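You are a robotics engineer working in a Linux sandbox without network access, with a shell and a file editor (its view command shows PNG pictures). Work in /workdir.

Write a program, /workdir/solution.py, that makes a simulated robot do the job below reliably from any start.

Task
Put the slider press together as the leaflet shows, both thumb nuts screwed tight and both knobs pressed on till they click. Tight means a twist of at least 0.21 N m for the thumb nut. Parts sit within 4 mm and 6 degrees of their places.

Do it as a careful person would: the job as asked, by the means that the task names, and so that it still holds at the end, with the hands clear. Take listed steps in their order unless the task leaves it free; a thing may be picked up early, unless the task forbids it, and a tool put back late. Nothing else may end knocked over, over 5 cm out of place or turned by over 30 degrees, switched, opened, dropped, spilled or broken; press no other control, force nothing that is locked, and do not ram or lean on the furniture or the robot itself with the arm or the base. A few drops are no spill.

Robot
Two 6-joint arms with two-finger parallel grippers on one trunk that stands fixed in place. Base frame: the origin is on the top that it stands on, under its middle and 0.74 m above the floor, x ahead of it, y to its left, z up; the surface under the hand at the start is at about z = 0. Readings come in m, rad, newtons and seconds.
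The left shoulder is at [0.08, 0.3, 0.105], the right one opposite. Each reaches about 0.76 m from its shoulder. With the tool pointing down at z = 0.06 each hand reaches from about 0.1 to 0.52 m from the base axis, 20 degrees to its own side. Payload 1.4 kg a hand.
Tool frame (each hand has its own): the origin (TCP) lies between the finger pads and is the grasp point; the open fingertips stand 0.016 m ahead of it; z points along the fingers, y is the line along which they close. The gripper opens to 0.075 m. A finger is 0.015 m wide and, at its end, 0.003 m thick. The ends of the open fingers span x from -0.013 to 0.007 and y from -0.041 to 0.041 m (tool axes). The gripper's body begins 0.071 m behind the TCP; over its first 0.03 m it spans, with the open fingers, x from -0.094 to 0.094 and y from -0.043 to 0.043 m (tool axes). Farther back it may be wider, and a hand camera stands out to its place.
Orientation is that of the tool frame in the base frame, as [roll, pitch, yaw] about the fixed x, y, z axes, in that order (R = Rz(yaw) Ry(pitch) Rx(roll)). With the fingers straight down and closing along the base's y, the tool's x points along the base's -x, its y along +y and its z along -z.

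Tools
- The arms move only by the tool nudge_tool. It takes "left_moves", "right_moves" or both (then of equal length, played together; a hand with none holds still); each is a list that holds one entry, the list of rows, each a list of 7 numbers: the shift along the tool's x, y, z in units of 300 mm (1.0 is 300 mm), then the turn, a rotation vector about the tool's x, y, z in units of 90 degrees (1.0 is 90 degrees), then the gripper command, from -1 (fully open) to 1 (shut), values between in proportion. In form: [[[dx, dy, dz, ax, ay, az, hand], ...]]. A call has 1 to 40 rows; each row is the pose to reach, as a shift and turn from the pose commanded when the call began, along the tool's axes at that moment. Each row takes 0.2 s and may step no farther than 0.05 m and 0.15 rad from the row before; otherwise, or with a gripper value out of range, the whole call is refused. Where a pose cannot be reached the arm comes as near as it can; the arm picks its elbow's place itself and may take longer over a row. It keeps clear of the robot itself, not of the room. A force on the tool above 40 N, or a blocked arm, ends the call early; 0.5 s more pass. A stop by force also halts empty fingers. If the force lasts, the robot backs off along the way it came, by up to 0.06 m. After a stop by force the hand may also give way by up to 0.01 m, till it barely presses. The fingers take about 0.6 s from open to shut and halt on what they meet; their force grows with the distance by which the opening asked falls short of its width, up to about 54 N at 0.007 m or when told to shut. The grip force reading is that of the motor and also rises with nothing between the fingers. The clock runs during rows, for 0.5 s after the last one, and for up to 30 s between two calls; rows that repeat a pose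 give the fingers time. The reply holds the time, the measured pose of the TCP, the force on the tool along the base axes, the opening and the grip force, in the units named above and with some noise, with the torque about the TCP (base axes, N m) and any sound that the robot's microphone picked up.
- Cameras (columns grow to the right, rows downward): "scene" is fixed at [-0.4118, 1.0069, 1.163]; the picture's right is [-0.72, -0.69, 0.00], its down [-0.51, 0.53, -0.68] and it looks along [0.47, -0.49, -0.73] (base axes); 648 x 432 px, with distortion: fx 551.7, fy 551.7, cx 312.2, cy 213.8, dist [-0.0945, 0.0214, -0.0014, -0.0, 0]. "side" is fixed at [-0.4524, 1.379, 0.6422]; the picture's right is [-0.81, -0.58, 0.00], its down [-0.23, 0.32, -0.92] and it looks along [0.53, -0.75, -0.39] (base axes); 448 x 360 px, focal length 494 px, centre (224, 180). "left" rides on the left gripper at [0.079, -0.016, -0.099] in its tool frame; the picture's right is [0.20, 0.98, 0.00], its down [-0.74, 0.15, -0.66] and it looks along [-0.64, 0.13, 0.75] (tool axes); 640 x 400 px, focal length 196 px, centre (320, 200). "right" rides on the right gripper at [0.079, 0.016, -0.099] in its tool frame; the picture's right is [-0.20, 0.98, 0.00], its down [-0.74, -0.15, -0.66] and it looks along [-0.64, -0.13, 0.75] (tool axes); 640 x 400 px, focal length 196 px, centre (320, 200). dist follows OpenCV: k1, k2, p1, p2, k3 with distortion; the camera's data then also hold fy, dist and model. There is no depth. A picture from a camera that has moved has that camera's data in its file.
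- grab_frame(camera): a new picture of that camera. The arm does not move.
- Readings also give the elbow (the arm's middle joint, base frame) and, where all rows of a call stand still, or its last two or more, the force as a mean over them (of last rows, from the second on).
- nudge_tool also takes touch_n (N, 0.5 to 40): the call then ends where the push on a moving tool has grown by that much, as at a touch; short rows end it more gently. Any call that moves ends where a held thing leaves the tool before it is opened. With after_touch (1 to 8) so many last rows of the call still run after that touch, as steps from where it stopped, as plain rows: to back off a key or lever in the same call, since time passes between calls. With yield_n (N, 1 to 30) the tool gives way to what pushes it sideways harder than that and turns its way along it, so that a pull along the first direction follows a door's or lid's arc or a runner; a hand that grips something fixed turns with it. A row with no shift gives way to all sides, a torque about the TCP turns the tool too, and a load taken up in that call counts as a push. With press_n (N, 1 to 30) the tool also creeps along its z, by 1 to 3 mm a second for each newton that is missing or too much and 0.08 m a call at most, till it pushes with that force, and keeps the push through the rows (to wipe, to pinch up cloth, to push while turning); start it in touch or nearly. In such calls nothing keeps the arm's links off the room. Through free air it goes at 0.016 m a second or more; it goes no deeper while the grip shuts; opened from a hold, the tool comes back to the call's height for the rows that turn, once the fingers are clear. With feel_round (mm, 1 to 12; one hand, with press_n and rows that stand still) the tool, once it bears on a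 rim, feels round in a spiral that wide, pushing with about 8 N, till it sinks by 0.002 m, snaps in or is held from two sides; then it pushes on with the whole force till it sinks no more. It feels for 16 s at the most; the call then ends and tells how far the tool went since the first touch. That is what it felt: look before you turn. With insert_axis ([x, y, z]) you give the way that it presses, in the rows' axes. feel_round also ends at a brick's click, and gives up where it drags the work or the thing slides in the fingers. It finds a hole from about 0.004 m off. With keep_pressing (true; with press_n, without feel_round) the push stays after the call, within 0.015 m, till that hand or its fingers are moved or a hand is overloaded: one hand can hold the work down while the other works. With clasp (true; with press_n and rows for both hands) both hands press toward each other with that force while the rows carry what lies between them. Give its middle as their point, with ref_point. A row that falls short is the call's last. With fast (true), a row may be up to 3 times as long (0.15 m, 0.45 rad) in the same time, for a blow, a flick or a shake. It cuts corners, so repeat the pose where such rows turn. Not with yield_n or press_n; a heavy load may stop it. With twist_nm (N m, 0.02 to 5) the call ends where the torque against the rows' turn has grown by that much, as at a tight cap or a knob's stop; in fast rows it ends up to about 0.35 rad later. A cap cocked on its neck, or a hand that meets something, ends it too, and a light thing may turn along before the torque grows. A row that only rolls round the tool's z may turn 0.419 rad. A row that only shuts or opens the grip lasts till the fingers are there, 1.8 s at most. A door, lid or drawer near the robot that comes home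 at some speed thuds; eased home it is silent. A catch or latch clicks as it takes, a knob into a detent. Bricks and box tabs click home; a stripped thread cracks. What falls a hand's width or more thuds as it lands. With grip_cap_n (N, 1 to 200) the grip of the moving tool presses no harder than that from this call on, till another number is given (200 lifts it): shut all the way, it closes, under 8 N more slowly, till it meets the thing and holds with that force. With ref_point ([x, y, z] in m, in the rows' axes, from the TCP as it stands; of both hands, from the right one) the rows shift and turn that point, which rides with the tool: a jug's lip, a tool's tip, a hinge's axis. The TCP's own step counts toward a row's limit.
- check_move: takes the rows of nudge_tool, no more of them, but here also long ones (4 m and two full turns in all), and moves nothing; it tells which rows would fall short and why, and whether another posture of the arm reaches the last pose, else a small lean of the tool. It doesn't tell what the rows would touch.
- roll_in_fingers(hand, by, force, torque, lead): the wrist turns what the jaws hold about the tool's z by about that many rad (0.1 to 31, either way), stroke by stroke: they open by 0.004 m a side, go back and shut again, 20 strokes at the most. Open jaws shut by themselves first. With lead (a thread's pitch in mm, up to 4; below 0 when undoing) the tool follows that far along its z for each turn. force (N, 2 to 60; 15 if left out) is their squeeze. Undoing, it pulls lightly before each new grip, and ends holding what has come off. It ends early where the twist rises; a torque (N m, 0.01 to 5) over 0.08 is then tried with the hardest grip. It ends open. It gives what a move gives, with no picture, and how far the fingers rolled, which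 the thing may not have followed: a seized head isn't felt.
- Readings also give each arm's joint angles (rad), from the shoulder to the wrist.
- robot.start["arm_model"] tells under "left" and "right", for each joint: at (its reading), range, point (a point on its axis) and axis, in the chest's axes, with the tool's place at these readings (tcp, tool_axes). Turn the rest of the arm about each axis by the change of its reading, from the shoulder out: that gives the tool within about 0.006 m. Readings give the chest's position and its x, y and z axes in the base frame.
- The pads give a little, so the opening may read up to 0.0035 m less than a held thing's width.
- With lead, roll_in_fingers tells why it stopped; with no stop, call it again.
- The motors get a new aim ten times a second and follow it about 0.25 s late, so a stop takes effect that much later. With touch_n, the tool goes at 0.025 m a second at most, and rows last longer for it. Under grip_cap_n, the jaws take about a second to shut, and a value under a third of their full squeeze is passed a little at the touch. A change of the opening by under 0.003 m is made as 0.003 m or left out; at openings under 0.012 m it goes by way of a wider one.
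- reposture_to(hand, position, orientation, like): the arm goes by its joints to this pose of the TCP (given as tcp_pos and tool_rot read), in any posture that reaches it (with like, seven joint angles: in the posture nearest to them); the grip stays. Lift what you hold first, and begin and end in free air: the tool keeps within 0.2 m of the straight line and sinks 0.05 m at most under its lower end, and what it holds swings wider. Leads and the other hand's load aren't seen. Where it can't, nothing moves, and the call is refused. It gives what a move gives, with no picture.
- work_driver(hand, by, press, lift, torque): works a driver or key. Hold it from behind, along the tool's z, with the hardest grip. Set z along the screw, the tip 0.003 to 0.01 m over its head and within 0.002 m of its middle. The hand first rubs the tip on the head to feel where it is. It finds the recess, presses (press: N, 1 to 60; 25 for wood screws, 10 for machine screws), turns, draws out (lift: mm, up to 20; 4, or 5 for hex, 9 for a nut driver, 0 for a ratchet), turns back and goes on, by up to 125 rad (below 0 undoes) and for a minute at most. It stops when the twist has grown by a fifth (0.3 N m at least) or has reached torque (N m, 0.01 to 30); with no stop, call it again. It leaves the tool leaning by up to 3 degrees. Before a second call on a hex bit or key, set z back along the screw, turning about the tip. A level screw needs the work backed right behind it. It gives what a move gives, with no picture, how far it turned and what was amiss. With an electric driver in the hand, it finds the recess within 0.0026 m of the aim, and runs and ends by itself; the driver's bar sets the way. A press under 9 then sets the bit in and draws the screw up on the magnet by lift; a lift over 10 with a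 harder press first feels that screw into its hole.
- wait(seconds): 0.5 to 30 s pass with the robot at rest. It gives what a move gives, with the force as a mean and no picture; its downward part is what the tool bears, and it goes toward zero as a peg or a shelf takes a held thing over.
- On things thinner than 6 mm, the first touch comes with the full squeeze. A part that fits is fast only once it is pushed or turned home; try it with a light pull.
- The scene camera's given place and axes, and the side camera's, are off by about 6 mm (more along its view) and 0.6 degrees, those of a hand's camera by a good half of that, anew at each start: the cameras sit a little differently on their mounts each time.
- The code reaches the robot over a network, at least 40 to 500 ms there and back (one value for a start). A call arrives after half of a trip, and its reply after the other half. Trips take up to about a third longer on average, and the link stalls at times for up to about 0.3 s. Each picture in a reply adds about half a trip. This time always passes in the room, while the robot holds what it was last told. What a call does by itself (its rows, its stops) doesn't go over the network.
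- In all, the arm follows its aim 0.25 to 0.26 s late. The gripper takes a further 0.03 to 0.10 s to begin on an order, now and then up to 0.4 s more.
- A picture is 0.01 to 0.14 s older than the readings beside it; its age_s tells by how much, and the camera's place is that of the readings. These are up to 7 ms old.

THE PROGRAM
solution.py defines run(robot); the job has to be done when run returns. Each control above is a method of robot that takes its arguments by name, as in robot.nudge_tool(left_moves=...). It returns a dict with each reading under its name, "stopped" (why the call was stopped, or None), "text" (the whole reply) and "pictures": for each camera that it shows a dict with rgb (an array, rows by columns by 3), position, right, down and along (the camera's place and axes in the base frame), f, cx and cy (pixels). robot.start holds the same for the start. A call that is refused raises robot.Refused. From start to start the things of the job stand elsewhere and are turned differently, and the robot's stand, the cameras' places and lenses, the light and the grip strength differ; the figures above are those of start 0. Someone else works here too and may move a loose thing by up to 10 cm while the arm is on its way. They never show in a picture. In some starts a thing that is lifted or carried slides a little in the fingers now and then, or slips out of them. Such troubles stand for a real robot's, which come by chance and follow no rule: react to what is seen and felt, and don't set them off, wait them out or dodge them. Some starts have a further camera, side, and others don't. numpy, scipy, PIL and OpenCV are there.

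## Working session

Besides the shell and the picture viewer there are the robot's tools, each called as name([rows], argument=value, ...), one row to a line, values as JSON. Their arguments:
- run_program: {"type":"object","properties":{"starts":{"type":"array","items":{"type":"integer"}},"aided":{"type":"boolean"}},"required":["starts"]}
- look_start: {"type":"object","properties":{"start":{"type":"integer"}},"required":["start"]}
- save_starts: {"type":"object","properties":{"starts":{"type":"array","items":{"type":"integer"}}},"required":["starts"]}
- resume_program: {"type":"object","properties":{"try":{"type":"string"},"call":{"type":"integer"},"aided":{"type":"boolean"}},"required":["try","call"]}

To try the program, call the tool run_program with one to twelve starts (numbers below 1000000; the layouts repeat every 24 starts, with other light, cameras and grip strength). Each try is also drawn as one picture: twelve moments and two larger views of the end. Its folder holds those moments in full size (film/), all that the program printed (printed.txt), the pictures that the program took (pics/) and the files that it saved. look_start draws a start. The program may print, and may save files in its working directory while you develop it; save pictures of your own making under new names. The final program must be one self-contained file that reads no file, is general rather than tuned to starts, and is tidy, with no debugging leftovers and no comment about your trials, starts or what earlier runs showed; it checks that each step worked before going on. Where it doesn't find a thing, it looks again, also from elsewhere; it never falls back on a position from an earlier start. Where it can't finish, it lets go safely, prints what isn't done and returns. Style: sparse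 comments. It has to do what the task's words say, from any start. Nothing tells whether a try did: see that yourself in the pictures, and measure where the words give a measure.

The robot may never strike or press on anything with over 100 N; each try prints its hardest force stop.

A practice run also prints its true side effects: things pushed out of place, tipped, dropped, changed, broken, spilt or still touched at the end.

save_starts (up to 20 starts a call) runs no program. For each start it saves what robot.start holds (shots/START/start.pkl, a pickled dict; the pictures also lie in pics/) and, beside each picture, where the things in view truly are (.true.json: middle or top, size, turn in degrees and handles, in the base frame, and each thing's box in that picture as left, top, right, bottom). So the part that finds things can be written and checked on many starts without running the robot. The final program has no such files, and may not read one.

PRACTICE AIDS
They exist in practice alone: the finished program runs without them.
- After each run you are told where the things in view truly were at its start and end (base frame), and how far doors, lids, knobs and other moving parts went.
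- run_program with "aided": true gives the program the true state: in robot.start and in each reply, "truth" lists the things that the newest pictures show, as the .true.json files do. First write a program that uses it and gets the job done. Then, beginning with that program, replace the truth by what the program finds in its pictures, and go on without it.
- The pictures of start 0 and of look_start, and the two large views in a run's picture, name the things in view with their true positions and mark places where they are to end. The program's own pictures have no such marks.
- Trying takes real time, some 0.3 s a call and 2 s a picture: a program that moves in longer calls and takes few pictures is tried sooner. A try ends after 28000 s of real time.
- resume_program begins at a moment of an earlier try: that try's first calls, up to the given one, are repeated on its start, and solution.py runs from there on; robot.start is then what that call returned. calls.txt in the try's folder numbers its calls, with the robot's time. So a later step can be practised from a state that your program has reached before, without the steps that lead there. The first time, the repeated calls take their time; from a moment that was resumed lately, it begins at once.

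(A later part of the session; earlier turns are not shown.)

run_program(starts=[147,148,160,165,166,167,144,146,153,162,154,159], aided=true)

```text
start 147: the program ran to its end; ended at 2125 s after 982 calls; force stops 0; side effects: none; picture: runs/027_start147/film.png
truly, at the start (base frame, m): press bridge middle [0.328, 0.487, 0.006], turned 9.0 degrees; forming disc middle [0.506, 0.01, 0.006], turned 50.0 degrees; forming ring middle [0.219, 0.064, 0.021], turned -104.0 degrees; plunger middle [0.453, -0.355, 0.061], turned -4.0 degrees; guide bush middle [0.45, 0.206, 0.019], turned 170.0 degrees; forming disc middle [0.63, 0.307, 0.006], turned 169.0 degrees; forming ring middle [0.266, 0.259, 0.029], turned -68.0 degrees; plunger middle [0.595, -0.39, 0.053], turned 19.0 degrees; guide bush middle [0.469, 0.421, 0.012], turned -171.0 degrees; thumb nut middle [0.182, -0.168, 0.008], turned -52.0 degrees; press knob middle [0.199, -0.382, 0.017], turned 162.0 degrees; thumb nut middle [0.161, -0.029, 0.008], turned -16.0 degrees; press knob middle [0.106, -0.115, 0.017], turned 57.0 degrees; blue board middle [0.388, 0.265, 0.004], turned -90.0 degrees; blue board middle [0.397, -0.369, 0.004], turned -90.0 degrees; press base middle [0.358, -0.05, 0.065], turned -90.0 degrees
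truly, at the end (base frame, m): press bridge middle [0.357, -0.05, 0.109], turned -90.0 degrees; forming ring middle [0.358, -0.092, 0.04], turned -131.0 degrees; plunger middle [0.357, -0.008, 0.09], turned 48.0 degrees; guide bush middle [0.357, -0.008, 0.114], turned 144.0 degrees; forming disc middle [0.358, -0.092, 0.031], turned 159.0 degrees; forming ring middle [0.358, -0.008, 0.04], turned -111.0 degrees; plunger middle [0.357, -0.092, 0.09], turned 55.0 degrees; guide bush middle [0.357, -0.092, 0.114], turned 73.0 degrees; thumb nut middle [0.358, -0.157, 0.122], turned -81.0 degrees; press knob middle [0.357, -0.092, 0.146], turned -107.0 degrees; thumb nut middle [0.358, 0.057, 0.122], turned -3.0 degrees; press knob middle [0.357, -0.008, 0.146], turned 48.0 degrees; blue board middle [0.397, -0.369, 0.004], turned -90.0 degrees
[214] right disc: the disc hangs up
[225] right disc: a disc is not where it was
[982] The press is together.
calls 982 t 2125 cpu 67 wall 2737 254 189

start 148: the program ran to its end; ended at 1770 s after 852 calls; force stops 0; side effects: none; picture: runs/027_start148/film.png
truly, at the start (base frame, m): press bridge middle [0.223, 0.545, 0.013], turned -3.0 degrees; forming disc middle [0.478, 0.293, 0.006], turned 122.0 degrees; forming ring middle [0.596, 0.586, 0.021], turned -87.0 degrees; plunger middle [0.473, 0.191, 0.053], turned 14.0 degrees; guide bush middle [0.48, 0.479, 0.019], turned -107.0 degrees; forming disc middle [0.146, 0.369, 0.006], turned 129.0 degrees; forming ring middle [0.446, 0.547, 0.029], turned 17.0 degrees; plunger middle [0.334, -0.196, 0.061], turned -178.0 degrees; guide bush middle [0.411, 0.781, 0.011], turned -67.0 degrees; thumb nut middle [0.229, -0.168, 0.016],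 turned -137.0 degrees; press knob middle [0.423, -0.087, 0.025], turned -137.0 degrees; press knob middle [0.419, 0.067, 0.017], turned 153.0 degrees; blue board middle [0.388, 0.565, 0.004], turned -90.0 degrees; blue board middle [0.306, -0.083, 0.004], turned -115.0 degrees; press base middle [0.358, 0.25, 0.065], turned -90.0 degrees
truly, at the end (base frame, m): press bridge middle [0.358, 0.25, 0.109], turned -90.0 degrees; forming disc middle [0.358, 0.207, 0.031], turned 149.0 degrees; forming ring middle [0.358, 0.292, 0.04], turned -123.0 degrees; plunger middle [0.358, 0.208, 0.09], turned 13.0 degrees; guide bush middle [0.358, 0.207, 0.114], turned -153.0 degrees; forming disc middle [0.358, 0.292, 0.031], turned -69.0 degrees; forming ring middle [0.358, 0.208, 0.04], turned 119.0 degrees; plunger middle [0.357, 0.291, 0.09], turned -119.0 degrees; guide bush middle [0.357, 0.291, 0.114], turned -124.0 degrees; thumb nut middle [0.358, 0.143, 0.122], turned -120.0 degrees; press knob middle [0.357, 0.291, 0.146], turned -85.0 degrees; thumb nut middle [0.358, 0.357, 0.122], turned 173.0 degrees; press knob middle [0.358, 0.208, 0.146], turned 154.0 degrees; blue board middle [0.388, 0.565, 0.004], turned -90.0 degrees; ground round panel middle [0.258, -0.92, 0.034], turned -90.0 degrees; panel holder middle [0.258, -0.92, 0.008], turned -90.0 degrees
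[101] left disc: the left arm was stopped: left hand out of reach, approached as far as the arm can
[852] The press is together.
calls 852 t 1770 cpu 50 wall 2570 254 194

start 160: the program ran to its end; ended at 1943 s after 871 calls; force stops 0; side effects: none; picture: runs/027_start160/film.png
truly, at the start (base frame, m): press bridge middle [0.501, 0.406, 0.014], turned -173.0 degrees; forming disc middle [0.612, 0.279, 0.006], turned -152.0 degrees; forming ring middle [0.167, -0.038, 0.021], turned -7.0 degrees; plunger middle [0.445, -0.352, 0.061], turned 6.0 degrees; guide bush middle [0.486, 0.128, 0.011], turned -13.0 degrees; forming disc middle [0.246, -0.002, 0.006], turned 0.0 degrees; forming ring middle [0.146, 0.114, 0.021], turned -79.0 degrees; plunger middle [0.264, -0.456, 0.061], turned 5.0 degrees; guide bush middle [0.255, 0.484, 0.011], turned -102.0 degrees; thumb nut middle [0.243, -0.164, 0.008], turned 129.0 degrees; press knob middle [0.613, -0.341, 0.017], turned 67.0 degrees; thumb nut middle [0.146, -0.275, 0.008], turned -36.0 degrees; press knob middle [0.362, -0.206, 0.016], turned -66.0 degrees; blue board middle [0.393, 0.304, 0.004], turned -90.0 degrees; blue board middle [0.388, -0.365, 0.004], turned -90.0 degrees; press base middle [0.358, -0.05, 0.065], turned -90.0 degrees
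truly, at the end (base frame, m): press bridge middle [0.357, -0.05, 0.109], turned 90.0 degrees; forming disc middle [0.358, -0.092, 0.031], turned 139.0 degrees; forming ring middle [0.357, -0.008, 0.04], turned 28.0 degrees; plunger middle [0.357, -0.092, 0.09], turned 47.0 degrees; guide bush middle [0.358, -0.008, 0.114], turned -26.0 degrees; forming disc middle [0.358, -0.008, 0.031], turned -90.0 degrees; forming ring middle [0.357, -0.092, 0.04], turned -54.0 degrees; plunger middle [0.358, -0.008, 0.09], turned 87.0 degrees; guide bush middle [0.357, -0.092, 0.114], turned 90.0 degrees; thumb nut middle [0.358, 0.057, 0.122], turned 151.0 degrees; press knob middle [0.358, -0.008, 0.146], turned 107.0 degrees; thumb nut middle [0.357, -0.157, 0.122], turned 109.0 degrees; press knob middle [0.357, -0.092, 0.146], turned -131.0 degrees; blue board middle [0.388, -0.365, 0.004], turned -90.0 degrees
[871] The press is together.
calls 871 t 1943 cpu 112 wall 2669 278 218

start 165: the program ran to its end; ended at 2057 s after 1040 calls; force stops 0; side effects: none; picture: runs/027_start165/film.png
truly, at the start (base frame, m): press bridge middle [0.483, 0.599, 0.014], turned 97.0 degrees; forming disc middle [0.196, 0.09, 0.006], turned -147.0 degrees; forming ring middle [0.181, 0.441, 0.021], turned 161.0 degrees; plunger middle [0.465, -0.254, 0.061], turned -107.0 degrees; guide bush middle [0.141, 0.18, 0.011], turned -55.0 degrees; forming disc middle [0.326, 0.655, 0.011], turned -8.0 degrees; forming ring middle [0.139, 0.622, 0.021], turned 132.0 degrees; plunger middle [0.302, -0.115, 0.061], turned 28.0 degrees; guide bush middle [0.416, 0.695, 0.011], turned 8.0 degrees; thumb nut middle [0.46, -0.033, 0.016], turned -51.0 degrees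; press knob middle [0.475, 0.078, 0.017], turned 137.0 degrees; thumb nut middle [0.237, -0.213, 0.012], turned -49.0 degrees; press knob middle [0.191, -0.096, 0.017], turned 110.0 degrees; blue board middle [0.385, -0.16, 0.004], turned -92.0 degrees; press base middle [0.358, 0.15, 0.065], turned -90.0 degrees; blue board middle [0.361, 0.5, 0.004], turned -91.0 degrees
truly, at the end (base frame, m): press bridge middle [0.357, 0.151, 0.109], turned -90.0 degrees; forming disc middle [0.357, 0.108, 0.031], turned -65.0 degrees; forming ring middle [0.357, 0.108, 0.04], turned 124.0 degrees; plunger middle [0.357, 0.193, 0.09], turned -46.0 degrees; guide bush middle [0.357, 0.108, 0.114], turned -66.0 degrees; forming disc middle [0.358, 0.192, 0.031], turned 29.0 degrees; forming ring middle [0.358, 0.192, 0.04], turned -100.0 degrees; plunger middle [0.357, 0.108, 0.09], turned 60.0 degrees; guide bush middle [0.357, 0.193, 0.114], turned 15.0 degrees; thumb nut middle [0.358, 0.043, 0.122], turned -86.0 degrees; press knob middle [0.357, 0.193, 0.146], turned 34.0 degrees; thumb nut middle [0.358, 0.257, 0.122], turned 95.0 degrees; press knob middle [0.357, 0.108, 0.146], turned 155.0 degrees; blue board middle [0.361, 0.5, 0.004], turned -91.0 degrees; ground round panel middle [0.258, -1.02, 0.034], turned -90.0 degrees
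[120] left disc: a disc is not where it was
[167] right ring: a ring slipped out of the fingers
[358] bridge: a bridge slipped out of the fingers
[400] bridge: a bridge slipped out of the fingers
[925] left knob: a knob is not where it was
[947] left knob: a knob slipped out of the fingers
[1040] The press is together.
calls 1040 t 2057 cpu 151 wall 2887 269 209

start 166: the program ran to its end; ended at 1569 s after 843 calls; force stops 0; side effects: none; picture: runs/027_start166/film.png
truly, at the start (base frame, m): press bridge middle [0.381, 0.789, 0.006], turned -162.0 degrees; forming disc middle [0.5, 0.686, 0.014], turned 89.0 degrees; forming ring middle [0.171, 0.571, 0.021], turned -62.0 degrees; plunger middle [0.437, -0.177, 0.058], turned -29.0 degrees; guide bush middle [0.518, 0.624, 0.019], turned -111.0 degrees; forming disc middle [0.386, 0.433, 0.014], turned 2.0 degrees; forming ring middle [0.506, 0.453, 0.029], turned -3.0 degrees; plunger middle [0.126, 0.084, 0.053], turned 68.0 degrees; guide bush middle [0.362, 0.621, 0.019], turned 170.0 degrees; thumb nut middle [0.152, 0.204, 0.008], turned 30.0 degrees; press knob middle [0.223, 0.25, 0.017], turned 155.0 degrees; thumb nut middle [0.291, -0.219, 0.016], turned 72.0 degrees; press knob middle [0.23, 0.136, 0.017], turned -119.0 degrees; blue board middle [0.388, 0.565, 0.004], turned -90.0 degrees; blue board middle [0.295, -0.107, 0.004], turned -110.0 degrees; press base middle [0.358, 0.25, 0.065], turned -90.0 degrees
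truly, at the end (base frame, m): press bridge middle [0.358, 0.251, 0.109], turned 90.0 degrees; forming disc middle [0.357, 0.292, 0.031], turned 39.0 degrees; forming ring middle [0.358, 0.208, 0.04], turned -115.0 degrees; plunger middle [0.357, 0.292, 0.09], turned 109.0 degrees; guide bush middle [0.358, 0.292, 0.114], turned -135.0 degrees; forming disc middle [0.358, 0.208, 0.031], turned 3.0 degrees; forming ring middle [0.357, 0.292, 0.04], turned -157.0 degrees; plunger middle [0.357, 0.208, 0.09], turned 121.0 degrees; guide bush middle [0.357, 0.208, 0.115], turned 104.0 degrees; thumb nut middle [0.358, 0.143, 0.122], turned -9.0 degrees; press knob middle [0.357, 0.292, 0.146], turned 137.0 degrees; thumb nut middle [0.358, 0.357, 0.122], turned 131.0 degrees; press knob middle [0.357, 0.208, 0.146], turned -86.0 degrees; blue board middle [0.388, 0.565, 0.004], turned -90.0 degrees; ground round panel middle [0.258, -0.92, 0.034], turned -90.0 degrees; panel holder middle [0.258, -0.92, 0.008], turned -90.0 degrees
[843] The press is together.
calls 843 t 1569 cpu 99 wall 2434 271 211

start 167: the program ran to its end; ended at 1534 s after 800 calls; force stops 0; side effects: none; picture: runs/027_start167/film.png
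truly, at the start (base frame, m): press bridge middle [0.497, 0.671, 0.014], turned -109.0 degrees; forming disc middle [0.218, 0.37, 0.006], turned 105.0 degrees; forming ring middle [0.116, 0.482, 0.021], turned 101.0 degrees; plunger middle [0.244, -0.123, 0.061], turned 15.0 degrees; guide bush middle [0.293, 0.518, 0.019], turned -91.0 degrees; forming disc middle [0.219, 0.233, 0.006], turned -78.0 degrees; forming ring middle [0.35, 0.587, 0.029], turned -19.0 degrees; plunger middle [0.237, 0.017, 0.061], turned -162.0 degrees; guide bush middle [0.288, 0.732, 0.011], turned 2.0 degrees; thumb nut middle [0.349, -0.017, 0.016], turned -1.0 degrees; press knob middle [0.329, -0.124, 0.025], turned 137.0 degrees; thumb nut middle [0.207, -0.069, 0.016], turned 103.0 degrees; press knob middle [0.551, -0.076, 0.017], turned 110.0 degrees; press base middle [0.358, 0.25, 0.065], turned -90.0 degrees; leaflet middle [0.616, 0.197, 0.133], turned -88.0 degrees; blue board middle [0.322, -0.068, 0.004], turned -75.0 degrees
truly, at the end (base frame, m): press bridge middle [0.358, 0.249, 0.109], turned 90.0 degrees; forming disc middle [0.357, 0.208, 0.031], turned 95.0 degrees; forming ring middle [0.358, 0.208, 0.04], turned 53.0 degrees; plunger middle [0.358, 0.292, 0.09], turned 75.0 degrees; guide bush middle [0.358, 0.207, 0.114], turned -154.0 degrees; forming disc middle [0.358, 0.292, 0.031], turned -79.0 degrees; forming ring middle [0.358, 0.292, 0.04], turned -151.0 degrees; plunger middle [0.358, 0.207, 0.09], turned -113.0 degrees; guide bush middle [0.358, 0.292, 0.114], turned -67.0 degrees; thumb nut middle [0.358, 0.143, 0.122], turned -6.0 degrees; press knob middle [0.358, 0.207, 0.146], turned 172.0 degrees; thumb nut middle [0.358, 0.357,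 0.122], turned 159.0 degrees; press knob middle [0.358, 0.292, 0.146], turned 150.0 degrees; blue board middle [0.388, 0.565, 0.004], turned -90.0 degrees; ground round panel middle [0.258, -0.92, 0.034], turned -90.0 degrees; panel holder middle [0.258, -0.92, 0.008], turned -90.0 degrees
[800] The press is together.
calls 800 t 1534 cpu 45 wall 2241 253 193

start 144: the program ran to its end; ended at 1792 s after 913 calls; force stops 0; side effects: none; picture: runs/027_start144/film.png
truly, at the start (base frame, m): press bridge middle [0.512, 0.677, 0.014], turned 73.0 degrees; forming disc middle [0.241, 0.324, 0.006], turned -114.0 degrees; forming ring middle [0.384, 0.46, 0.029], turned -108.0 degrees; plunger middle [0.178, 0.038, 0.058], turned 89.0 degrees; guide bush middle [0.142, 0.517, 0.011], turned 95.0 degrees; forming ring middle [0.285, 0.783, 0.021], turned -30.0 degrees; plunger middle [0.321, 0.01, 0.061], turned 113.0 degrees; guide bush middle [0.289, 0.446, 0.019], turned 27.0 degrees; thumb nut middle [0.286, -0.232, 0.016], turned 91.0 degrees; press knob middle [0.472, 0.321, 0.017], turned 44.0 degrees; thumb nut middle [0.413, -0.235, 0.016], turned 124.0 degrees; press knob middle [0.122, -0.2, 0.017], turned 108.0 degrees; press base middle [0.358, 0.25, 0.065], turned -90.0 degrees; blue board middle [0.313, -0.108, 0.004], turned -86.0 degrees; leaflet middle [0.658, 0.232, 0.133], turned -86.0 degrees; blue board middle [0.388, 0.565, 0.004], turned -90.0 degrees
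truly, at the end (base frame, m): press bridge middle [0.357, 0.25, 0.109], turned -90.0 degrees; forming disc middle [0.358, 0.208, 0.031], turned -105.0 degrees; forming ring middle [0.358, 0.208, 0.04], turned -114.0 degrees; plunger middle [0.357, 0.292, 0.09], turned 173.0 degrees; guide bush middle [0.358, 0.291, 0.114], turned 18.0 degrees; forming ring middle [0.358, 0.292, 0.04], turned -32.0 degrees; plunger middle [0.357, 0.208, 0.09], turned 153.0 degrees; guide bush middle [0.357, 0.208, 0.115], turned -16.0 degrees; thumb nut middle [0.358, 0.143, 0.122], turned 118.0 degrees; press knob middle [0.357, 0.208, 0.146], turned -16.0 degrees; thumb nut middle [0.358, 0.357, 0.122], turned 174.0 degrees; press knob middle [0.357, 0.292, 0.146], turned 60.0 degrees; blue board middle [0.388, 0.565, 0.004], turned -90.0 degrees; ground round panel middle [0.258, -0.92, 0.034], turned -90.0 degrees; panel holder middle [0.258, -0.92, 0.008], turned -90.0 degrees; ground chuck panel middle [0.343, -0.92, 0.034], turned -90.0 degrees
[106] left disc: a disc is not where it was
[821] left knob: a knob is not where it was
[846] left knob: the knob cannot be made out in the fingers
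[913] The press is together.
calls 913 t 1792 cpu 100 wall 2581 276 216

start 146: the program ran to its end; ended at 1863 s after 868 calls; force stops 0; side effects: none; picture: runs/027_start146/film.png
truly, at the start (base frame, m): press bridge middle [0.493, 0.615, 0.014], turned -90.0 degrees; forming disc middle [0.228, 0.226, 0.006], turned -65.0 degrees; forming ring middle [0.174, 0.373, 0.021], turned 81.0 degrees; plunger middle [0.474, 0.085, 0.061], turned -105.0 degrees; guide bush middle [0.368, 0.468, 0.012], turned -164.0 degrees; forming disc middle [0.22, 0.722, 0.006], turned 158.0 degrees; forming ring middle [0.567, 0.619, 0.021], turned 81.0 degrees; plunger middle [0.554, 0.001, 0.057], turned 70.0 degrees; guide bush middle [0.342, 0.609, 0.019], turned 39.0 degrees; thumb nut middle [0.099, 0.064, 0.008], turned -174.0 degrees; press knob middle [0.335, -0.084, 0.025], turned 75.0 degrees; thumb nut middle [0.41, -0.081, 0.016], turned -145.0 degrees; press knob middle [0.401, 0.147, 0.02], turned -175.0 degrees; blue board middle [0.388, 0.615, 0.004], turned -90.0 degrees; blue board middle [0.388, -0.015, 0.004], turned -90.0 degrees; press base middle [0.358, 0.3, 0.065], turned -90.0 degrees
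truly, at the end (base frame, m): press bridge middle [0.358, 0.299, 0.109], turned 90.0 degrees; forming disc middle [0.358, 0.258, 0.031], turned -26.0 degrees; forming ring middle [0.358, 0.257, 0.04], turned 56.0 degrees; plunger middle [0.358, 0.257, 0.09], turned -87.0 degrees; guide bush middle [0.358, 0.341, 0.114], turned -15.0 degrees; forming disc middle [0.358, 0.342, 0.031], turned -33.0 degrees; forming ring middle [0.358, 0.342, 0.04], turned 55.0 degrees; plunger middle [0.358, 0.341, 0.09], turned 105.0 degrees; guide bush middle [0.358, 0.256, 0.115], turned -17.0 degrees; thumb nut middle [0.358, 0.193, 0.122], turned -139.0 degrees; press knob middle [0.358, 0.257, 0.146], turned 125.0 degrees; thumb nut middle [0.358, 0.407, 0.122], turned -97.0 degrees; press knob middle [0.358, 0.341, 0.146], turned 25.0 degrees; ground round panel middle [0.258, -0.87, 0.034], turned -90.0 degrees; panel holder middle [0.258, -0.87, 0.008], turned -90.0 degrees; blue board middle [0.388, 0.615, 0.004], turned -90.0 degrees
[177] left ring: a ring is not where it was
[188] left ring: a ring is not where it was
[868] The press is together.
calls 868 t 1863 cpu 124 wall 2725 278 218

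start 153: the program ran to its end; ended at 1785 s after 884 calls; force stops 0; side effects: none; picture: runs/027_start153/film.png
truly, at the start (base frame, m): press bridge middle [0.156, 0.572, 0.012], turned 177.0 degrees; forming disc middle [0.222, 0.432, 0.006], turned -103.0 degrees; forming ring middle [0.423, 0.788, 0.025], turned 133.0 degrees; plunger middle [0.428, 0.067, 0.061], turned -82.0 degrees; guide bush middle [0.531, 0.53, 0.011], turned 30.0 degrees; forming disc middle [0.528, 0.705, 0.013], turned -83.0 degrees; forming ring middle [0.292, 0.778, 0.029], turned 65.0 degrees; plunger middle [0.263, 0.079, 0.061], turned -19.0 degrees; guide bush middle [0.366, 0.605, 0.019], turned -109.0 degrees; thumb nut middle [0.246, 0.248, 0.008], turned -114.0 degrees; press knob middle [0.338, 0.086, 0.025], turned -13.0 degrees; thumb nut middle [0.239, 0.15, 0.008], turned 82.0 degrees; press knob middle [0.198, 0.055, 0.025], turned 10.0 degrees; blue board middle [0.366, 0.638, 0.004], turned -101.0 degrees; blue board middle [0.329, -0.032, 0.004], turned -88.0 degrees; press base middle [0.358, 0.3, 0.065], turned -90.0 degrees
truly, at the end (base frame, m): press bridge middle [0.358, 0.3, 0.109], turned -90.0 degrees; forming ring middle [0.358, 0.342, 0.04], turned -22.0 degrees; plunger middle [0.358, 0.342, 0.09], turned -43.0 degrees; guide bush middle [0.357, 0.342, 0.115], turned 16.0 degrees; forming disc middle [0.358, 0.342, 0.031], turned -112.0 degrees; forming ring middle [0.358, 0.258, 0.04], turned -61.0 degrees; plunger middle [0.358, 0.259, 0.09], turned 25.0 degrees; guide bush middle [0.358, 0.259, 0.114], turned -162.0 degrees; thumb nut middle [0.358, 0.407, 0.122], turned -133.0 degrees; press knob middle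 [0.358, 0.342, 0.146], turned 29.0 degrees; thumb nut middle [0.358, 0.193, 0.122], turned 82.0 degrees; press knob middle [0.358, 0.259, 0.146], turned 59.0 degrees; blue board middle [0.366, 0.638, 0.004], turned -101.0 degrees; ground round panel middle [0.258, -0.87, 0.034], turned -90.0 degrees; panel holder middle [0.258, -0.87, 0.008], turned -90.0 degrees; ground chuck panel middle [0.343, -0.87, 0.034], turned -90.0 degrees
[257] left ring: a ring is not where it was
[536] left thumb nut: a thumb nut is not where it was
[884] The press is together.
calls 884 t 1785 cpu 101 wall 2574 273 213

start 162: the program ran to its end; ended at 1723 s after 825 calls; force stops 0; side effects: none; picture: runs/027_start162/film.png
truly, at the start (base frame, m): press bridge middle [0.454, 0.638, 0.013], turned 125.0 degrees; forming disc middle [0.264, 0.465, 0.014], turned -166.0 degrees; forming ring middle [0.15, 0.754, 0.021], turned -142.0 degrees; plunger middle [0.224, -0.073, 0.061], turned 85.0 degrees; guide bush middle [0.187, 0.611, 0.019], turned 26.0 degrees; forming disc middle [0.292, 0.663, 0.014], turned -16.0 degrees; forming ring middle [0.163, 0.482, 0.029], turned -92.0 degrees; plunger middle [0.179, 0.053, 0.061], turned 165.0 degrees; guide bush middle [0.011, 0.553, 0.011], turned -165.0 degrees; thumb nut middle [0.418, 0.16, 0.008], turned 23.0 degrees; press knob middle [0.426, 0.233, 0.017], turned 90.0 degrees; thumb nut middle [0.318, -0.205, 0.012], turned -156.0 degrees; press knob middle [0.16, -0.088, 0.025], turned 84.0 degrees; leaflet middle [0.568, 0.249, 0.133], turned -90.0 degrees; press base middle [0.258, 0.25, 0.065], turned -90.0 degrees; blue board middle [0.284, -0.055, 0.004], turned -100.0 degrees
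truly, at the end (base frame, m): press bridge middle [0.258, 0.25, 0.109], turned 90.0 degrees; forming disc middle [0.258, 0.208, 0.031], turned 176.0 degrees; forming ring middle [0.258, 0.292, 0.04], turned 22.0 degrees; plunger middle [0.258, 0.292, 0.09], turned 152.0 degrees; guide bush middle [0.258, 0.291, 0.114], turned -46.0 degrees; forming ring middle [0.257, 0.208, 0.04], turned -128.0 degrees; plunger middle [0.257, 0.208, 0.09], turned -156.0 degrees; guide bush middle [0.257, 0.208, 0.114], turned 76.0 degrees; thumb nut middle [0.258, 0.143, 0.122], turned -32.0 degrees; press knob middle [0.258, 0.292, 0.146], turned 97.0 degrees; thumb nut middle [0.258, 0.357, 0.122], turned -157.0 degrees; press knob middle [0.257, 0.208, 0.146], turned 137.0 degrees; blue board middle [0.298, 0.582, 0.004], turned -89.0 degrees; ground round panel middle [0.158, -0.92, 0.034], turned -90.0 degrees; ground chuck panel middle [0.243, -0.92, 0.034], turned -90.0 degrees; panel holder middle [0.158, -0.92, 0.008], turned -90.0 degrees
[825] The press is together.
calls 825 t 1723 cpu 80 wall 2617 251 189

start 154: the program ran to its end; ended at 1713 s after 829 calls; force stops 0; side effects: none; picture: runs/027_start154/film.png
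truly, at the start (base frame, m): press bridge middle [0.565, 0.627, 0.01], turned 62.0 degrees; forming disc middle [0.181, 0.363, 0.006], turned -145.0 degrees; forming ring middle [0.213, 0.562, 0.027], turned -3.0 degrees; plunger middle [0.475, 0.319, 0.053], turned 160.0 degrees; guide bush middle [0.344, 0.76, 0.011], turned -134.0 degrees; forming disc middle [0.437, 0.658, 0.014], turned 70.0 degrees; forming ring middle [0.116, 0.662, 0.021], turned 55.0 degrees; plunger middle [0.358, -0.174, 0.061], turned -94.0 degrees; guide bush middle [0.465, 0.387, 0.011], turned 54.0 degrees; thumb nut middle [0.456, 0.125, 0.008], turned 91.0 degrees; press knob middle [0.12, 0.187, 0.017], turned -165.0 degrees; thumb nut middle [0.617, -0.136, 0.008], turned 145.0 degrees; press knob middle [0.187, -0.173, 0.025], turned 0.0 degrees; blue board middle [0.367, 0.605, 0.004], turned -93.0 degrees; blue board middle [0.289, -0.085, 0.004], turned -71.0 degrees; press base middle [0.358, 0.25, 0.065], turned -90.0 degrees
truly, at the end (base frame, m): press bridge middle [0.358, 0.25, 0.109], turned -91.0 degrees; forming disc middle [0.358, 0.207, 0.031], turned 179.0 degrees; forming ring middle [0.358, 0.292, 0.04], turned -28.0 degrees; plunger middle [0.358, 0.207, 0.09], turned 136.0 degrees; guide bush middle [0.358, 0.292, 0.114], turned 166.0 degrees; forming disc middle [0.358, 0.292, 0.031], turned 88.0 degrees; forming ring middle [0.358, 0.207, 0.04], turned -4.0 degrees; plunger middle [0.358, 0.292, 0.09], turned -40.0 degrees; guide bush middle [0.358, 0.207, 0.114], turned 56.0 degrees; thumb nut middle [0.358, 0.143, 0.122], turned 29.0 degrees; press knob middle [0.358, 0.292, 0.146], turned -140.0 degrees; thumb nut middle [0.358, 0.357, 0.122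], turned -115.0 degrees; press knob middle [0.358, 0.207, 0.146], turned 60.0 degrees; blue board middle [0.367, 0.605, 0.004], turned -93.0 degrees; ground round panel middle [0.258, -0.92, 0.034], turned -90.0 degrees; panel holder middle [0.258, -0.92, 0.008], turned -90.0 degrees
[829] The press is together.
calls 829 t 1712 cpu 61 wall 2538 255 195

start 159: the program ran to its end; ended at 1642 s after 795 calls; force stops 0; side effects: none; picture: runs/027_start159/film.png
truly, at the start (base frame, m): press bridge middle [0.419, 0.622, 0.012], turned -47.0 degrees; forming disc middle [0.493, 0.193, 0.006], turned 143.0 degrees; forming ring middle [0.184, 0.353, 0.021], turned 99.0 degrees; plunger middle [0.31, -0.074, 0.061], turned 75.0 degrees; guide bush middle [0.172, 0.535, 0.011], turned 132.0 degrees; forming disc middle [0.175, 0.177, 0.006], turned 114.0 degrees; forming ring middle [0.565, 0.447, 0.026], turned 19.0 degrees; plunger middle [0.222, -0.319, 0.061], turned -46.0 degrees; guide bush middle [0.328, 0.372, 0.019], turned -102.0 degrees; thumb nut middle [0.517, 0.055, 0.008], turned -17.0 degrees; press knob middle [0.221, 0.055, 0.017], turned 1.0 degrees; thumb nut middle [0.281, -0.195, 0.016], turned -86.0 degrees; press knob middle [0.352, -0.251, 0.025], turned -38.0 degrees; blue board middle [0.315, -0.204, 0.004], turned -75.0 degrees; press base middle [0.358, 0.15, 0.065], turned -90.0 degrees; blue board middle [0.403, 0.457, 0.004], turned -90.0 degrees
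truly, at the end (base frame, m): press bridge middle [0.358, 0.15, 0.109], turned -90.0 degrees; forming disc middle [0.358, 0.192, 0.031], turned 39.0 degrees; forming ring middle [0.358, 0.108, 0.04], turned 76.0 degrees; plunger middle [0.358, 0.108, 0.09], turned 94.0 degrees; guide bush middle [0.358, 0.108, 0.114], turned 34.0 degrees; forming disc middle [0.358, 0.108, 0.031], turned 167.0 degrees; forming ring middle [0.358, 0.192, 0.04], turned 17.0 degrees; plunger middle [0.358, 0.192, 0.09], turned 54.0 degrees; guide bush middle [0.358, 0.192, 0.114], turned -133.0 degrees; thumb nut middle [0.358, 0.043, 0.122], turned -36.0 degrees; press knob middle [0.358, 0.108, 0.146], turned 36.0 degrees; thumb nut middle [0.358, 0.257, 0.122], turned -43.0 degrees; press knob middle [0.358, 0.192, 0.146], turned 1.0 degrees; blue board middle [0.403, 0.457, 0.004], turned -90.0 degrees; ground round panel middle [0.258, -1.02, 0.034], turned -90.0 degrees
[695] right knob: a knob is not where it was
[795] The press is together.
calls 795 t 1642 cpu 70 wall 2403 248 187
```

```bash
cd /workdir/dev; cat log.py | head -150; cat t_tw.py
```

```text
import pickle, time, traceback, io, glob, functools, builtins
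np.set_printoptions(precision=1, suppress=True, linewidth=220)
TRUE = {'forming disc': DISC, 'forming ring': RING, 'plunger': PLUNGER, 'thumb nut': NUT, 'guide bush': BUSH, 'press knob': KNOB, 'press bridge': BRIDGE}
LOG = dict(calls=[], looks=[], fits=[], states={})
TXT, SHORT, DEPTH, LAST = [], [], [0], []
SH = {v.name: v for v in list(globals().values()) if isinstance(v, (Round, Block))}
RESUME, T0 = None, time.time()
CLASSES = {k: v for k, v in globals().items() if isinstance(v, type)}
class Spy:
    def __init__(s, robot):
        s.r, s.start, s.Refused, s.n, s.truth, s.all, s.t = robot, robot.start, robot.Refused, 0, [], [], 0
        s.note(robot.start)
    def note(s, r):
        if r.get('truth'): s.truth = r['truth']; s.all += r['truth']
        s.t = r.get('time', s.t)
    def __getattr__(s, name):
        def call(**kw):
            r = getattr(s.r, name)(**kw); s.n += 1; s.note(r)
            LOG['calls'].append((s.n, name, {k: np.float32(v) if 'moves' in k else v for k, v in kw.items()}, {k: np.float32(v) if isinstance(v, list) and v and not isinstance(v[0], (dict, str)) else v for k, v in r.items() if k not in ('pictures', 'truth', 'text') and 'chest' not in k and 'elbow' not in k}))
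            extra = {k: v for k, v in r.items() if v is not None and k not in s.start and k not in ('truth', 'taken') and 'allow a turn' not in k and 'mean force' not in k}
            if extra or r.get('stopped'): say('!!', name, r.get('stopped'), extra)
            return r
        return call
def say(*a):
    TXT.append(f'{SPY.n:4d} {SPY.t:5.0f} {time.time() - T0:5.0f} ' + ' ' * DEPTH[0] + ' '.join(map(str, a)))
def print(*a):
    say('PRINT', *a); SHORT.append(f'[{SPY.n}] ' + ' '.join(map(str, a)))
def mm(A, B):
    x = motion(A, B); return np.r_[x[:3] * 1e3, np.degrees(x[3:])].round(1)
def lo(T):
    return f'{T[:3, 3] * 1e3} tilt {np.degrees(T[:2, 2])}'
def true_frame():
    B = [t for t in SPY.all if t['name'] == 'press base']
    return pose(about(2, wrap(2 * deg(B[-1]['yaw'] + 90)) / 2), [*B[-1]['centre'][:2], 0]) if B else None
def true_of(part, base):
    F = true_frame()
    if F is None or base is None: return ''
    c = apply(inv(base), part.middle)
    t = [(norm(apply(inv(F), t['centre']) - c), k) for k, t in enumerate(SPY.truth) if TRUE.get(t['name']) is part.shape]
    if not t: return 'true ?'
    t = SPY.truth[min(t)[1]]
    return f"true-est {1e3 * (apply(inv(F), t['centre']) - c)} t{t['tilt']}"
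def nm(x):
    if isinstance(x, Thing): return f'{x.shape.name}@{x.centre * 1e3}t{np.degrees(angle_between(x.axis, UP)):.0f}'
    if isinstance(x, (Arm, Seat)): return x.name
    if isinstance(x, Move):
        G = x.part.T @ x.grasp
        return f'{x.arm.name} {nm(x.part)} cost {x.cost:.1f} steep {np.degrees(np.arccos(-G[2, 2])):.0f} at {1e3 * apply(x.grasp, ANCHOR)} open {x.opening:.3f}' + (f' -> {lo(x.release)}' if x.release is not None else '')
    if isinstance(x, (Exception, int)): return repr(x)
    return ''
def trace(cls, name, after=None, head=True):
    f = getattr(cls, name)
    def g(s, *a, **k):
        if head: say(name, *map(nm, a)); DEPTH[0] += 1
        LAST.clear(); t0 = time.process_time()
        try:
            r = f(s, *a, **k)
            if after: after(s, r, *a)
            return r
        finally:
            DEPTH[0] -= head
            if time.process_time() - t0 > 15: say(f'({name} cpu {time.process_time() - t0:.0f})')
    setattr(cls, name, g)
_look, _fit, _agree, _best = Arm.look, fit, agreement, best_move
def look(s):
    v = _look(s); v.n = s.robot.n
    LOG['looks'].append(dict(n=v.n, arm=s.name, j=v.j, swung=v.swung, width=v.width, f=v.f, centre=v.centre, truth=s.robot.truth, in_hand=s.in_hand if s.held else None,
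        held=s.held.shape.name if s.held else None, error=s.error.copy(), seat=s.camera_seat.copy(), things=[(t.shape.name, t.T.copy(), t is s.held) for t in s.world.things]))
    return v
Arm.look = look
def fit(things, views, *a, **k):
    before = [t.T.copy() for t in things]; r = _fit(things, views, *a, **k)
    if len(views) <= 2: LOG['fits'].append(dict(n=[v.n for v in views], C=[v.C.copy() for v in views], things=[(t.shape.name, b, t.T.copy()) for t, b in zip(things, before)]))
    return r
def agreement(*a, **k):
    r = _agree(*a, **k); LAST.append(round(float(r), 2)); return r
def best_move(*a):
    t0 = time.process_time(); m = _best(*a); say('move', nm(m), f'cpu {time.process_time() - t0:.0f}'); return m
def parts_line(s, *a):
    W = s.world
    for p in W.loose(): say('part', nm(p), f'{p.likeness:.2f}', true_of_any(p, W.base))
    say('missing', [x.name for x in W.missing()])
def true_of_any(p, base):
    now, SPY.truth = SPY.truth, SPY.all[-600:]
    r = true_of(p, base); SPY.truth = now; return r
trace(Observer, 'survey', parts_line)
def after_inspect(s, r, part):
    for p in s.world.loose(part.shape): say('now', nm(p), f'{p.likeness:.2f}', true_of_any(p, s.world.base))
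    say('missing', [x.name for x in s.world.missing()])
trace(Observer, 'inspect', after_inspect)
_still, _held, _press = Observer.still_there, Observer.measure_held, Observer.measure_press
def still_there(s, part, views, *a, **k):
    T = part.T; LAST.clear(); r = _still(s, part, views, *a, **k); say('still', part.shape.name, r, LAST, mm(T, part.T), true_of(part, s.world.base)); return r
def measure_held(s, view):
    a = view.arm; T = a.in_hand; LAST.clear()
    try: return _held(s, view)
    finally: say('held', LAST[:1], max(LAST, default=0), len(LAST), mm(T, a.in_hand), f'w {a.width * 1e3:.1f}')
def measure_press(s, view, *a):
    LAST.clear(); r = _press(s, view, *a); say('press', LAST, mm(s.world.base, r)); return r
Observer.still_there, Observer.measure_held, Observer.measure_press = still_there, measure_held, measure_press
trace(Observer, 'sight', lambda s, r, arm: say('SIGHT', lo(r[1]), true_of(arm.held, r[0]), 'F', arm.reply[arm.name + '_ft_force']), False)
trace(Observer, 'locate', lambda s, r, part, seat, view: say('LOCATE', LAST, r is not None and lo(r), r is not None and true_of(Thing(part.shape, r), np.eye(4))), False)
trace(Arm, 'settle', lambda s, r, goal, *a: say('settle', mm(s.tool_pose(goal), s.tool_pose(s.j))), False)
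trace(Arm, 'bear_down', lambda s, r, j, f: say('bear', f, r, 'F', s.reply[s.name + '_ft_force'], lo(inv(s.world.base) @ s.held.T)), False)
trace(Arm, 'set_grip', lambda s, r, o: say(f'grip {o * 1e3:.0f} -> {s.width * 1e3:.1f}', s.reply[s.name + '_grip_force']), False)
for name in 'close_on put_down insert leave tighten press_home recover finish check_plungers'.split(): trace(Job, name)
class Pk(pickle.Pickler):
    def persistent_id(s, o):
        if isinstance(o, Spy): return 'spy'
        if isinstance(o, (Round, Block)) and SH.get(o.name) is o: return o.name
        if o is MAST: return 'MAST'
        if isinstance(o, type) and CLASSES.get(o.__name__) is o: return 'class ' + o.__name__
        if isinstance(o, dict) and 'pictures' in o: return 'reply'
class Un(pickle.Unpickler):
    def persistent_load(s, i):
        return SPY if i == 'spy' else MAST if i == 'MAST' else SPY.start if i == 'reply' else CLASSES[i[6:]] if i[:6] == 'class ' else SH[i]
def dump(job):
    b = io.BytesIO(); Pk(b).dump((job, SPY.all[-100:])); LOG['states'][SPY.n] = b.getvalue()
_advance = Job.advance
def advance(s, seat):
    dump(s); say('=== advance', seat.name); open('log.txt', 'w').write('\n'.join(TXT) + '\n'); return _advance(s, seat)
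Job.advance = advance
_run, _Job = run, Job
def run(robot):
    global SPY, Job
    SPY = Spy(robot); t0 = time.process_time()
    try:
        if RESUME:
            name, SPY.n = RESUME
            job, SPY.all = Un(io.BytesIO(pickle.load(open(glob.glob(f'/workdir/runs/{name}*/log.pkl')[0], 'rb'))['states'][SPY.n])).load()
            job.work = job.assemble
            class Job(_Job):
                def __new__(cls, robot): return job
        _run(SPY)
    except BaseException:
        say(traceback.format_exc()); SHORT.append(f'[{SPY.n}] ' + traceback.format_exc()[-500:])
    open('log.txt', 'w').write('\n'.join(TXT) + '\n'); pickle.dump(LOG, open('log.pkl', 'wb'))
from lib import *
for run in sys.argv[1:]:
    R=Run(run); C=R.L['calls']
    idx=[i for i,c in enumerate(C) if 'twist_nm' in c[2]]
    idle=[]
    for i in idx:
        n,_,kw,r=C[i]; a='left' if 'left_moves' in kw else 'right'
        if not r['stopped']: idle.append(r[a+'_torque'][2]); rows=len(kw[a+'_moves'][0]); continue
        print(run[-2:],n,a,'rows',rows,'idle',len(idle),np.round([min(idle or [0]),np.median(idle or [0]),max(idle or [0])],2),'|',r['stopped'][:17],end=' '); idle=[]
        for k in range(i,i+12):
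            r=C[k][3]; print(f"{r[a+'_torque'][2]:.2f}/{np.degrees(r[a+'_tool_rot'][2]):.1f}",end=' ')
            if r[a+'_grip_force']<10: break
        print()
```

View /workdir/runs/027_start165/film.png

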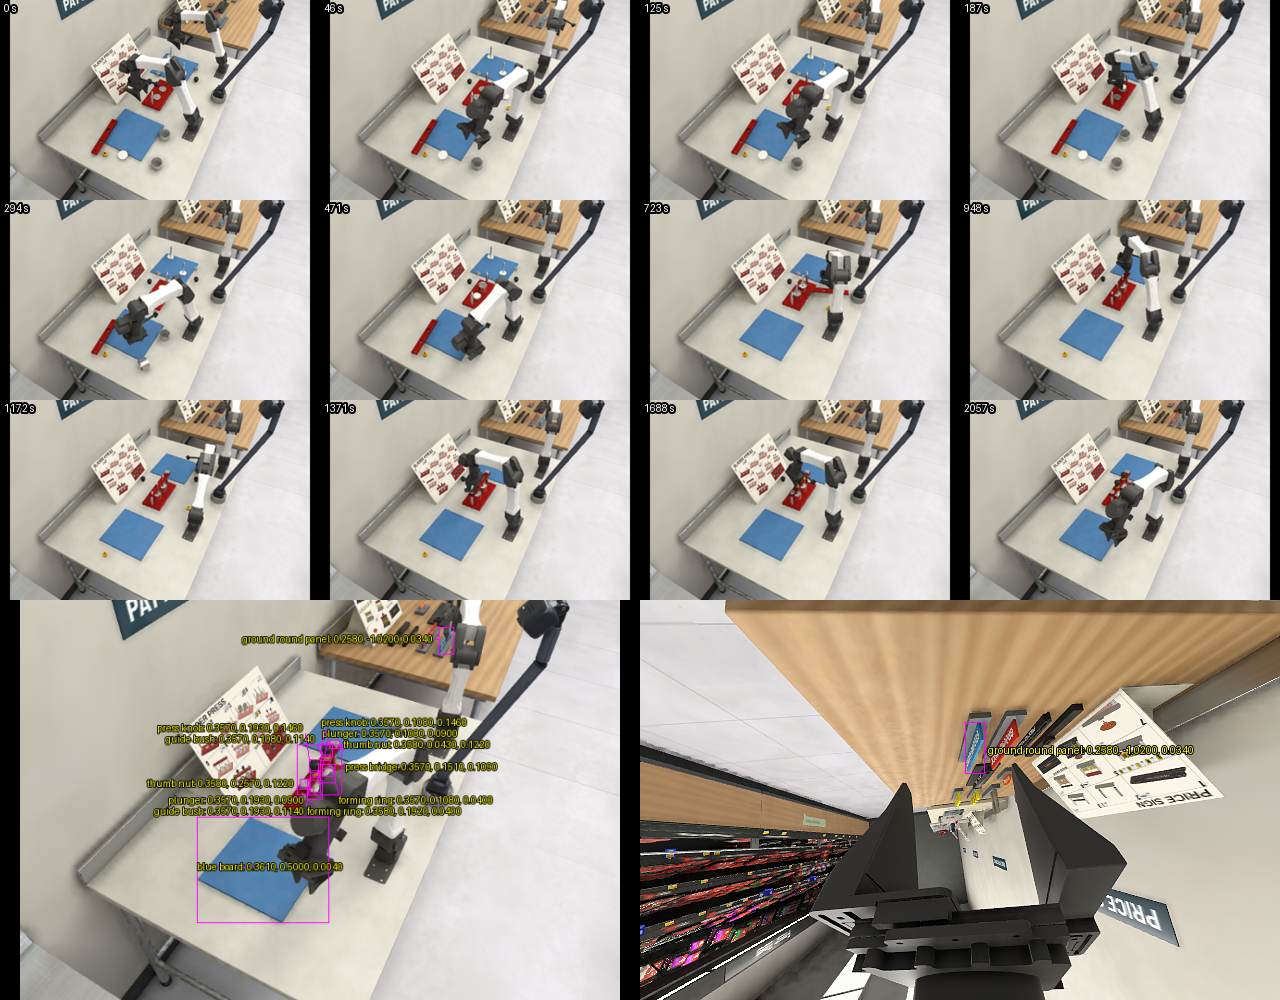

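```bash
cd /workdir/dev; python3 t_tw.py $(for s in 147 148 160 165 166 167 144 146 153 162 154 159; do echo 027_start$s; done) | cut -c1-200; cd ../runs; grep -h '!!' 027_*/log.txt | cut -c18- | sed 's/^ *//' | sed 's/[0-9.]\+/N/g' | sort | uniq -c | sort -rn | cut -c1-220
```

```text
47 580 left rows 19 idle 18 [0.05 0.11 0.28] | stopped in row 4  -0.15/-164.2 0.12/-164.4 0.36/-165.0 0.46/-166.6 0.08/-169.1 
47 753 right rows 2 idle 34 [0.05 0.11 0.55] | stopped in row 4  -0.26/-88.9 0.17/-89.0 0.39/-89.5 0.48/-91.0 0.07/-93.4 
48 473 left rows 2 idle 34 [0.01 0.1  0.5 ] | stopped in row 4  -0.12/-162.7 0.16/-163.0 0.33/-163.7 0.47/-164.9 0.11/-167.1 
48 659 left rows 2 idle 34 [0.01 0.11 0.16] | stopped in row 5  -0.07/-106.1 0.23/-106.5 0.35/-107.6 0.36/-109.2 0.38/-111.3 0.48/-112.6 0.07/-115.6 
60 432 left rows 19 idle 18 [0.   0.1  0.16] | stopped in row 7  -0.09/168.9 0.23/168.6 0.35/167.7 0.45/165.9 0.49/164.2 0.13/162.0 
60 593 right rows 2 idle 32 [0.02 0.11 0.15] | stopped in row 18 -0.16/155.6 0.13/155.2 0.27/154.4 0.36/152.7 0.42/151.1 0.45/149.5 0.03/146.9 
65 589 left rows 19 idle 18 [-0.03  0.12  0.17] | stopped in row 6  -0.03/174.3 0.18/174.1 0.32/173.2 0.37/171.5 0.48/169.7 0.11/167.3 
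65 755 left rows 2 idle 34 [-0.06  0.12  0.21] | stopped in row 5  -0.03/-153.9 0.20/-154.3 0.36/-155.2 0.38/-156.9 0.42/-158.4 0.50/-160.2 0.10/-162.7 
66 493 left rows 2 idle 32 [0.   0.09 0.14] | stopped in row 18 -0.09/65.0 0.11/64.7 0.34/64.0 0.44/62.4 0.45/60.8 0.07/58.6 
66 658 left rows 2 idle 34 [-0.06  0.1   0.69] | stopped in row 4  -0.20/-96.2 0.07/-96.5 0.30/-96.8 0.42/-98.1 0.48/-99.4 0.07/-102.6 
67 466 left rows 2 idle 32 [-0.04  0.09  0.15] | stopped in row 18 -0.01/106.3 0.15/106.0 0.33/104.9 0.36/103.3 0.42/101.4 0.42/99.6 0.47/98.0 0.09/95.4 
67 600 left rows 19 idle 18 [-0.02  0.1   0.15] | stopped in row 4  -0.07/-122.6 0.26/-122.9 0.35/-123.7 0.42/-125.3 0.43/-126.8 0.52/-128.6 0.08/-131.9 
44 484 left rows 2 idle 32 [0.02 0.1  0.17] | stopped in row 17 -0.11/103.3 0.18/103.1 0.42/102.2 0.40/100.7 0.44/98.8 0.09/96.6 
44 680 left rows 18 idle 33 [0.05 0.11 0.29] | stopped in row 2  0.08/123.4 0.29/123.0 0.54/122.5 0.06/119.4 
46 486 left rows 19 idle 18 [0.03 0.1  0.16] | stopped in row 4  0.07/-154.2 0.18/-154.6 0.37/-155.5 0.39/-157.2 0.51/-158.8 0.10/-161.5 
46 625 left rows 19 idle 18 [0.05 0.12 0.25] | stopped in row 4  -0.10/-112.4 0.17/-112.7 0.34/-113.3 0.47/-114.7 0.50/-116.5 0.07/-119.4 
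53 525 left rows 19 idle 18 [-0.05  0.1   0.14] | stopped in row 7  -0.06/-173.3 0.20/-173.6 0.36/-174.2 0.38/-175.7 0.46/-177.5 0.06/179.8 
53 676 left rows 19 idle 18 [0.08 0.11 0.14] | stopped in row 5  -0.06/-118.5 0.20/-118.8 0.34/-119.6 0.38/-120.9 0.48/-122.6 0.07/-125.4 
62 457 left rows 2 idle 34 [0.   0.11 0.45] | stopped in row 4  -0.18/-163.8 0.15/-164.1 0.37/-164.5 0.47/-165.8 0.55/-167.4 0.08/-170.4 
62 635 left rows 2 idle 32 [0.02 0.11 0.17] | stopped in row 18 -0.01/148.4 0.24/148.1 0.32/147.0 0.38/145.4 0.39/143.5 0.32/141.5 0.38/139.1 0.28/136.7 0.20/133.9 0.32/132.2 0.32/130.6 0.43/129.2 
54 453 left rows 2 idle 32 [0.01 0.11 0.19] | stopped in row 18 -0.10/112.1 0.14/111.7 0.31/110.4 0.34/109.1 0.43/107.5 0.43/105.5 0.43/103.5 0.07/101.1 
54 634 left rows 2 idle 32 [-0.05  0.08  0.13] | stopped in row 17 -0.11/146.5 0.17/146.3 0.33/145.5 0.40/143.7 0.41/142.0 0.30/140.2 0.44/138.5 0.06/136.4 
59 455 left rows 19 idle 18 [0.02 0.13 0.18] | stopped in row 4  -0.12/-174.8 0.10/-175.1 0.38/-175.5 0.43/-176.9 0.48/-178.8 0.10/178.4 
59 594 left rows 19 idle 18 [-0.05  0.13  0.18] | stopped in row 5  0.00/-155.1 0.22/-155.4 0.35/-156.0 0.45/-157.4 0.46/-159.2 0.51/-161.0 0.14/-163.8 
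     24 !! nudge_tool None {'heard': 'snap'}
     22 !! nudge_tool stopped in row N (left hand): the torque grew by the amount asked; the commanded pose is now the measured one {'stopped in row N (left hand)': 'the torque grew by the amount asked; the commanded pos
      4 !! nudge_tool stopped in row N (left hand): the held thing left the tool; the commanded pose is now the measured one {'stopped in row N (left hand)': 'the held thing left the tool; the commanded pose is now the m
      2 !! nudge_tool stopped in row N (right hand): the torque grew by the amount asked; the commanded pose is now the measured one {'stopped in row N (right hand)': 'the torque grew by the amount asked; the commanded p
      1 !! nudge_tool None {'left hand out of reach, approached as far as the arm can': "row N (row N: the arm would meet the robot's body; short by N m and N rad)"}
```

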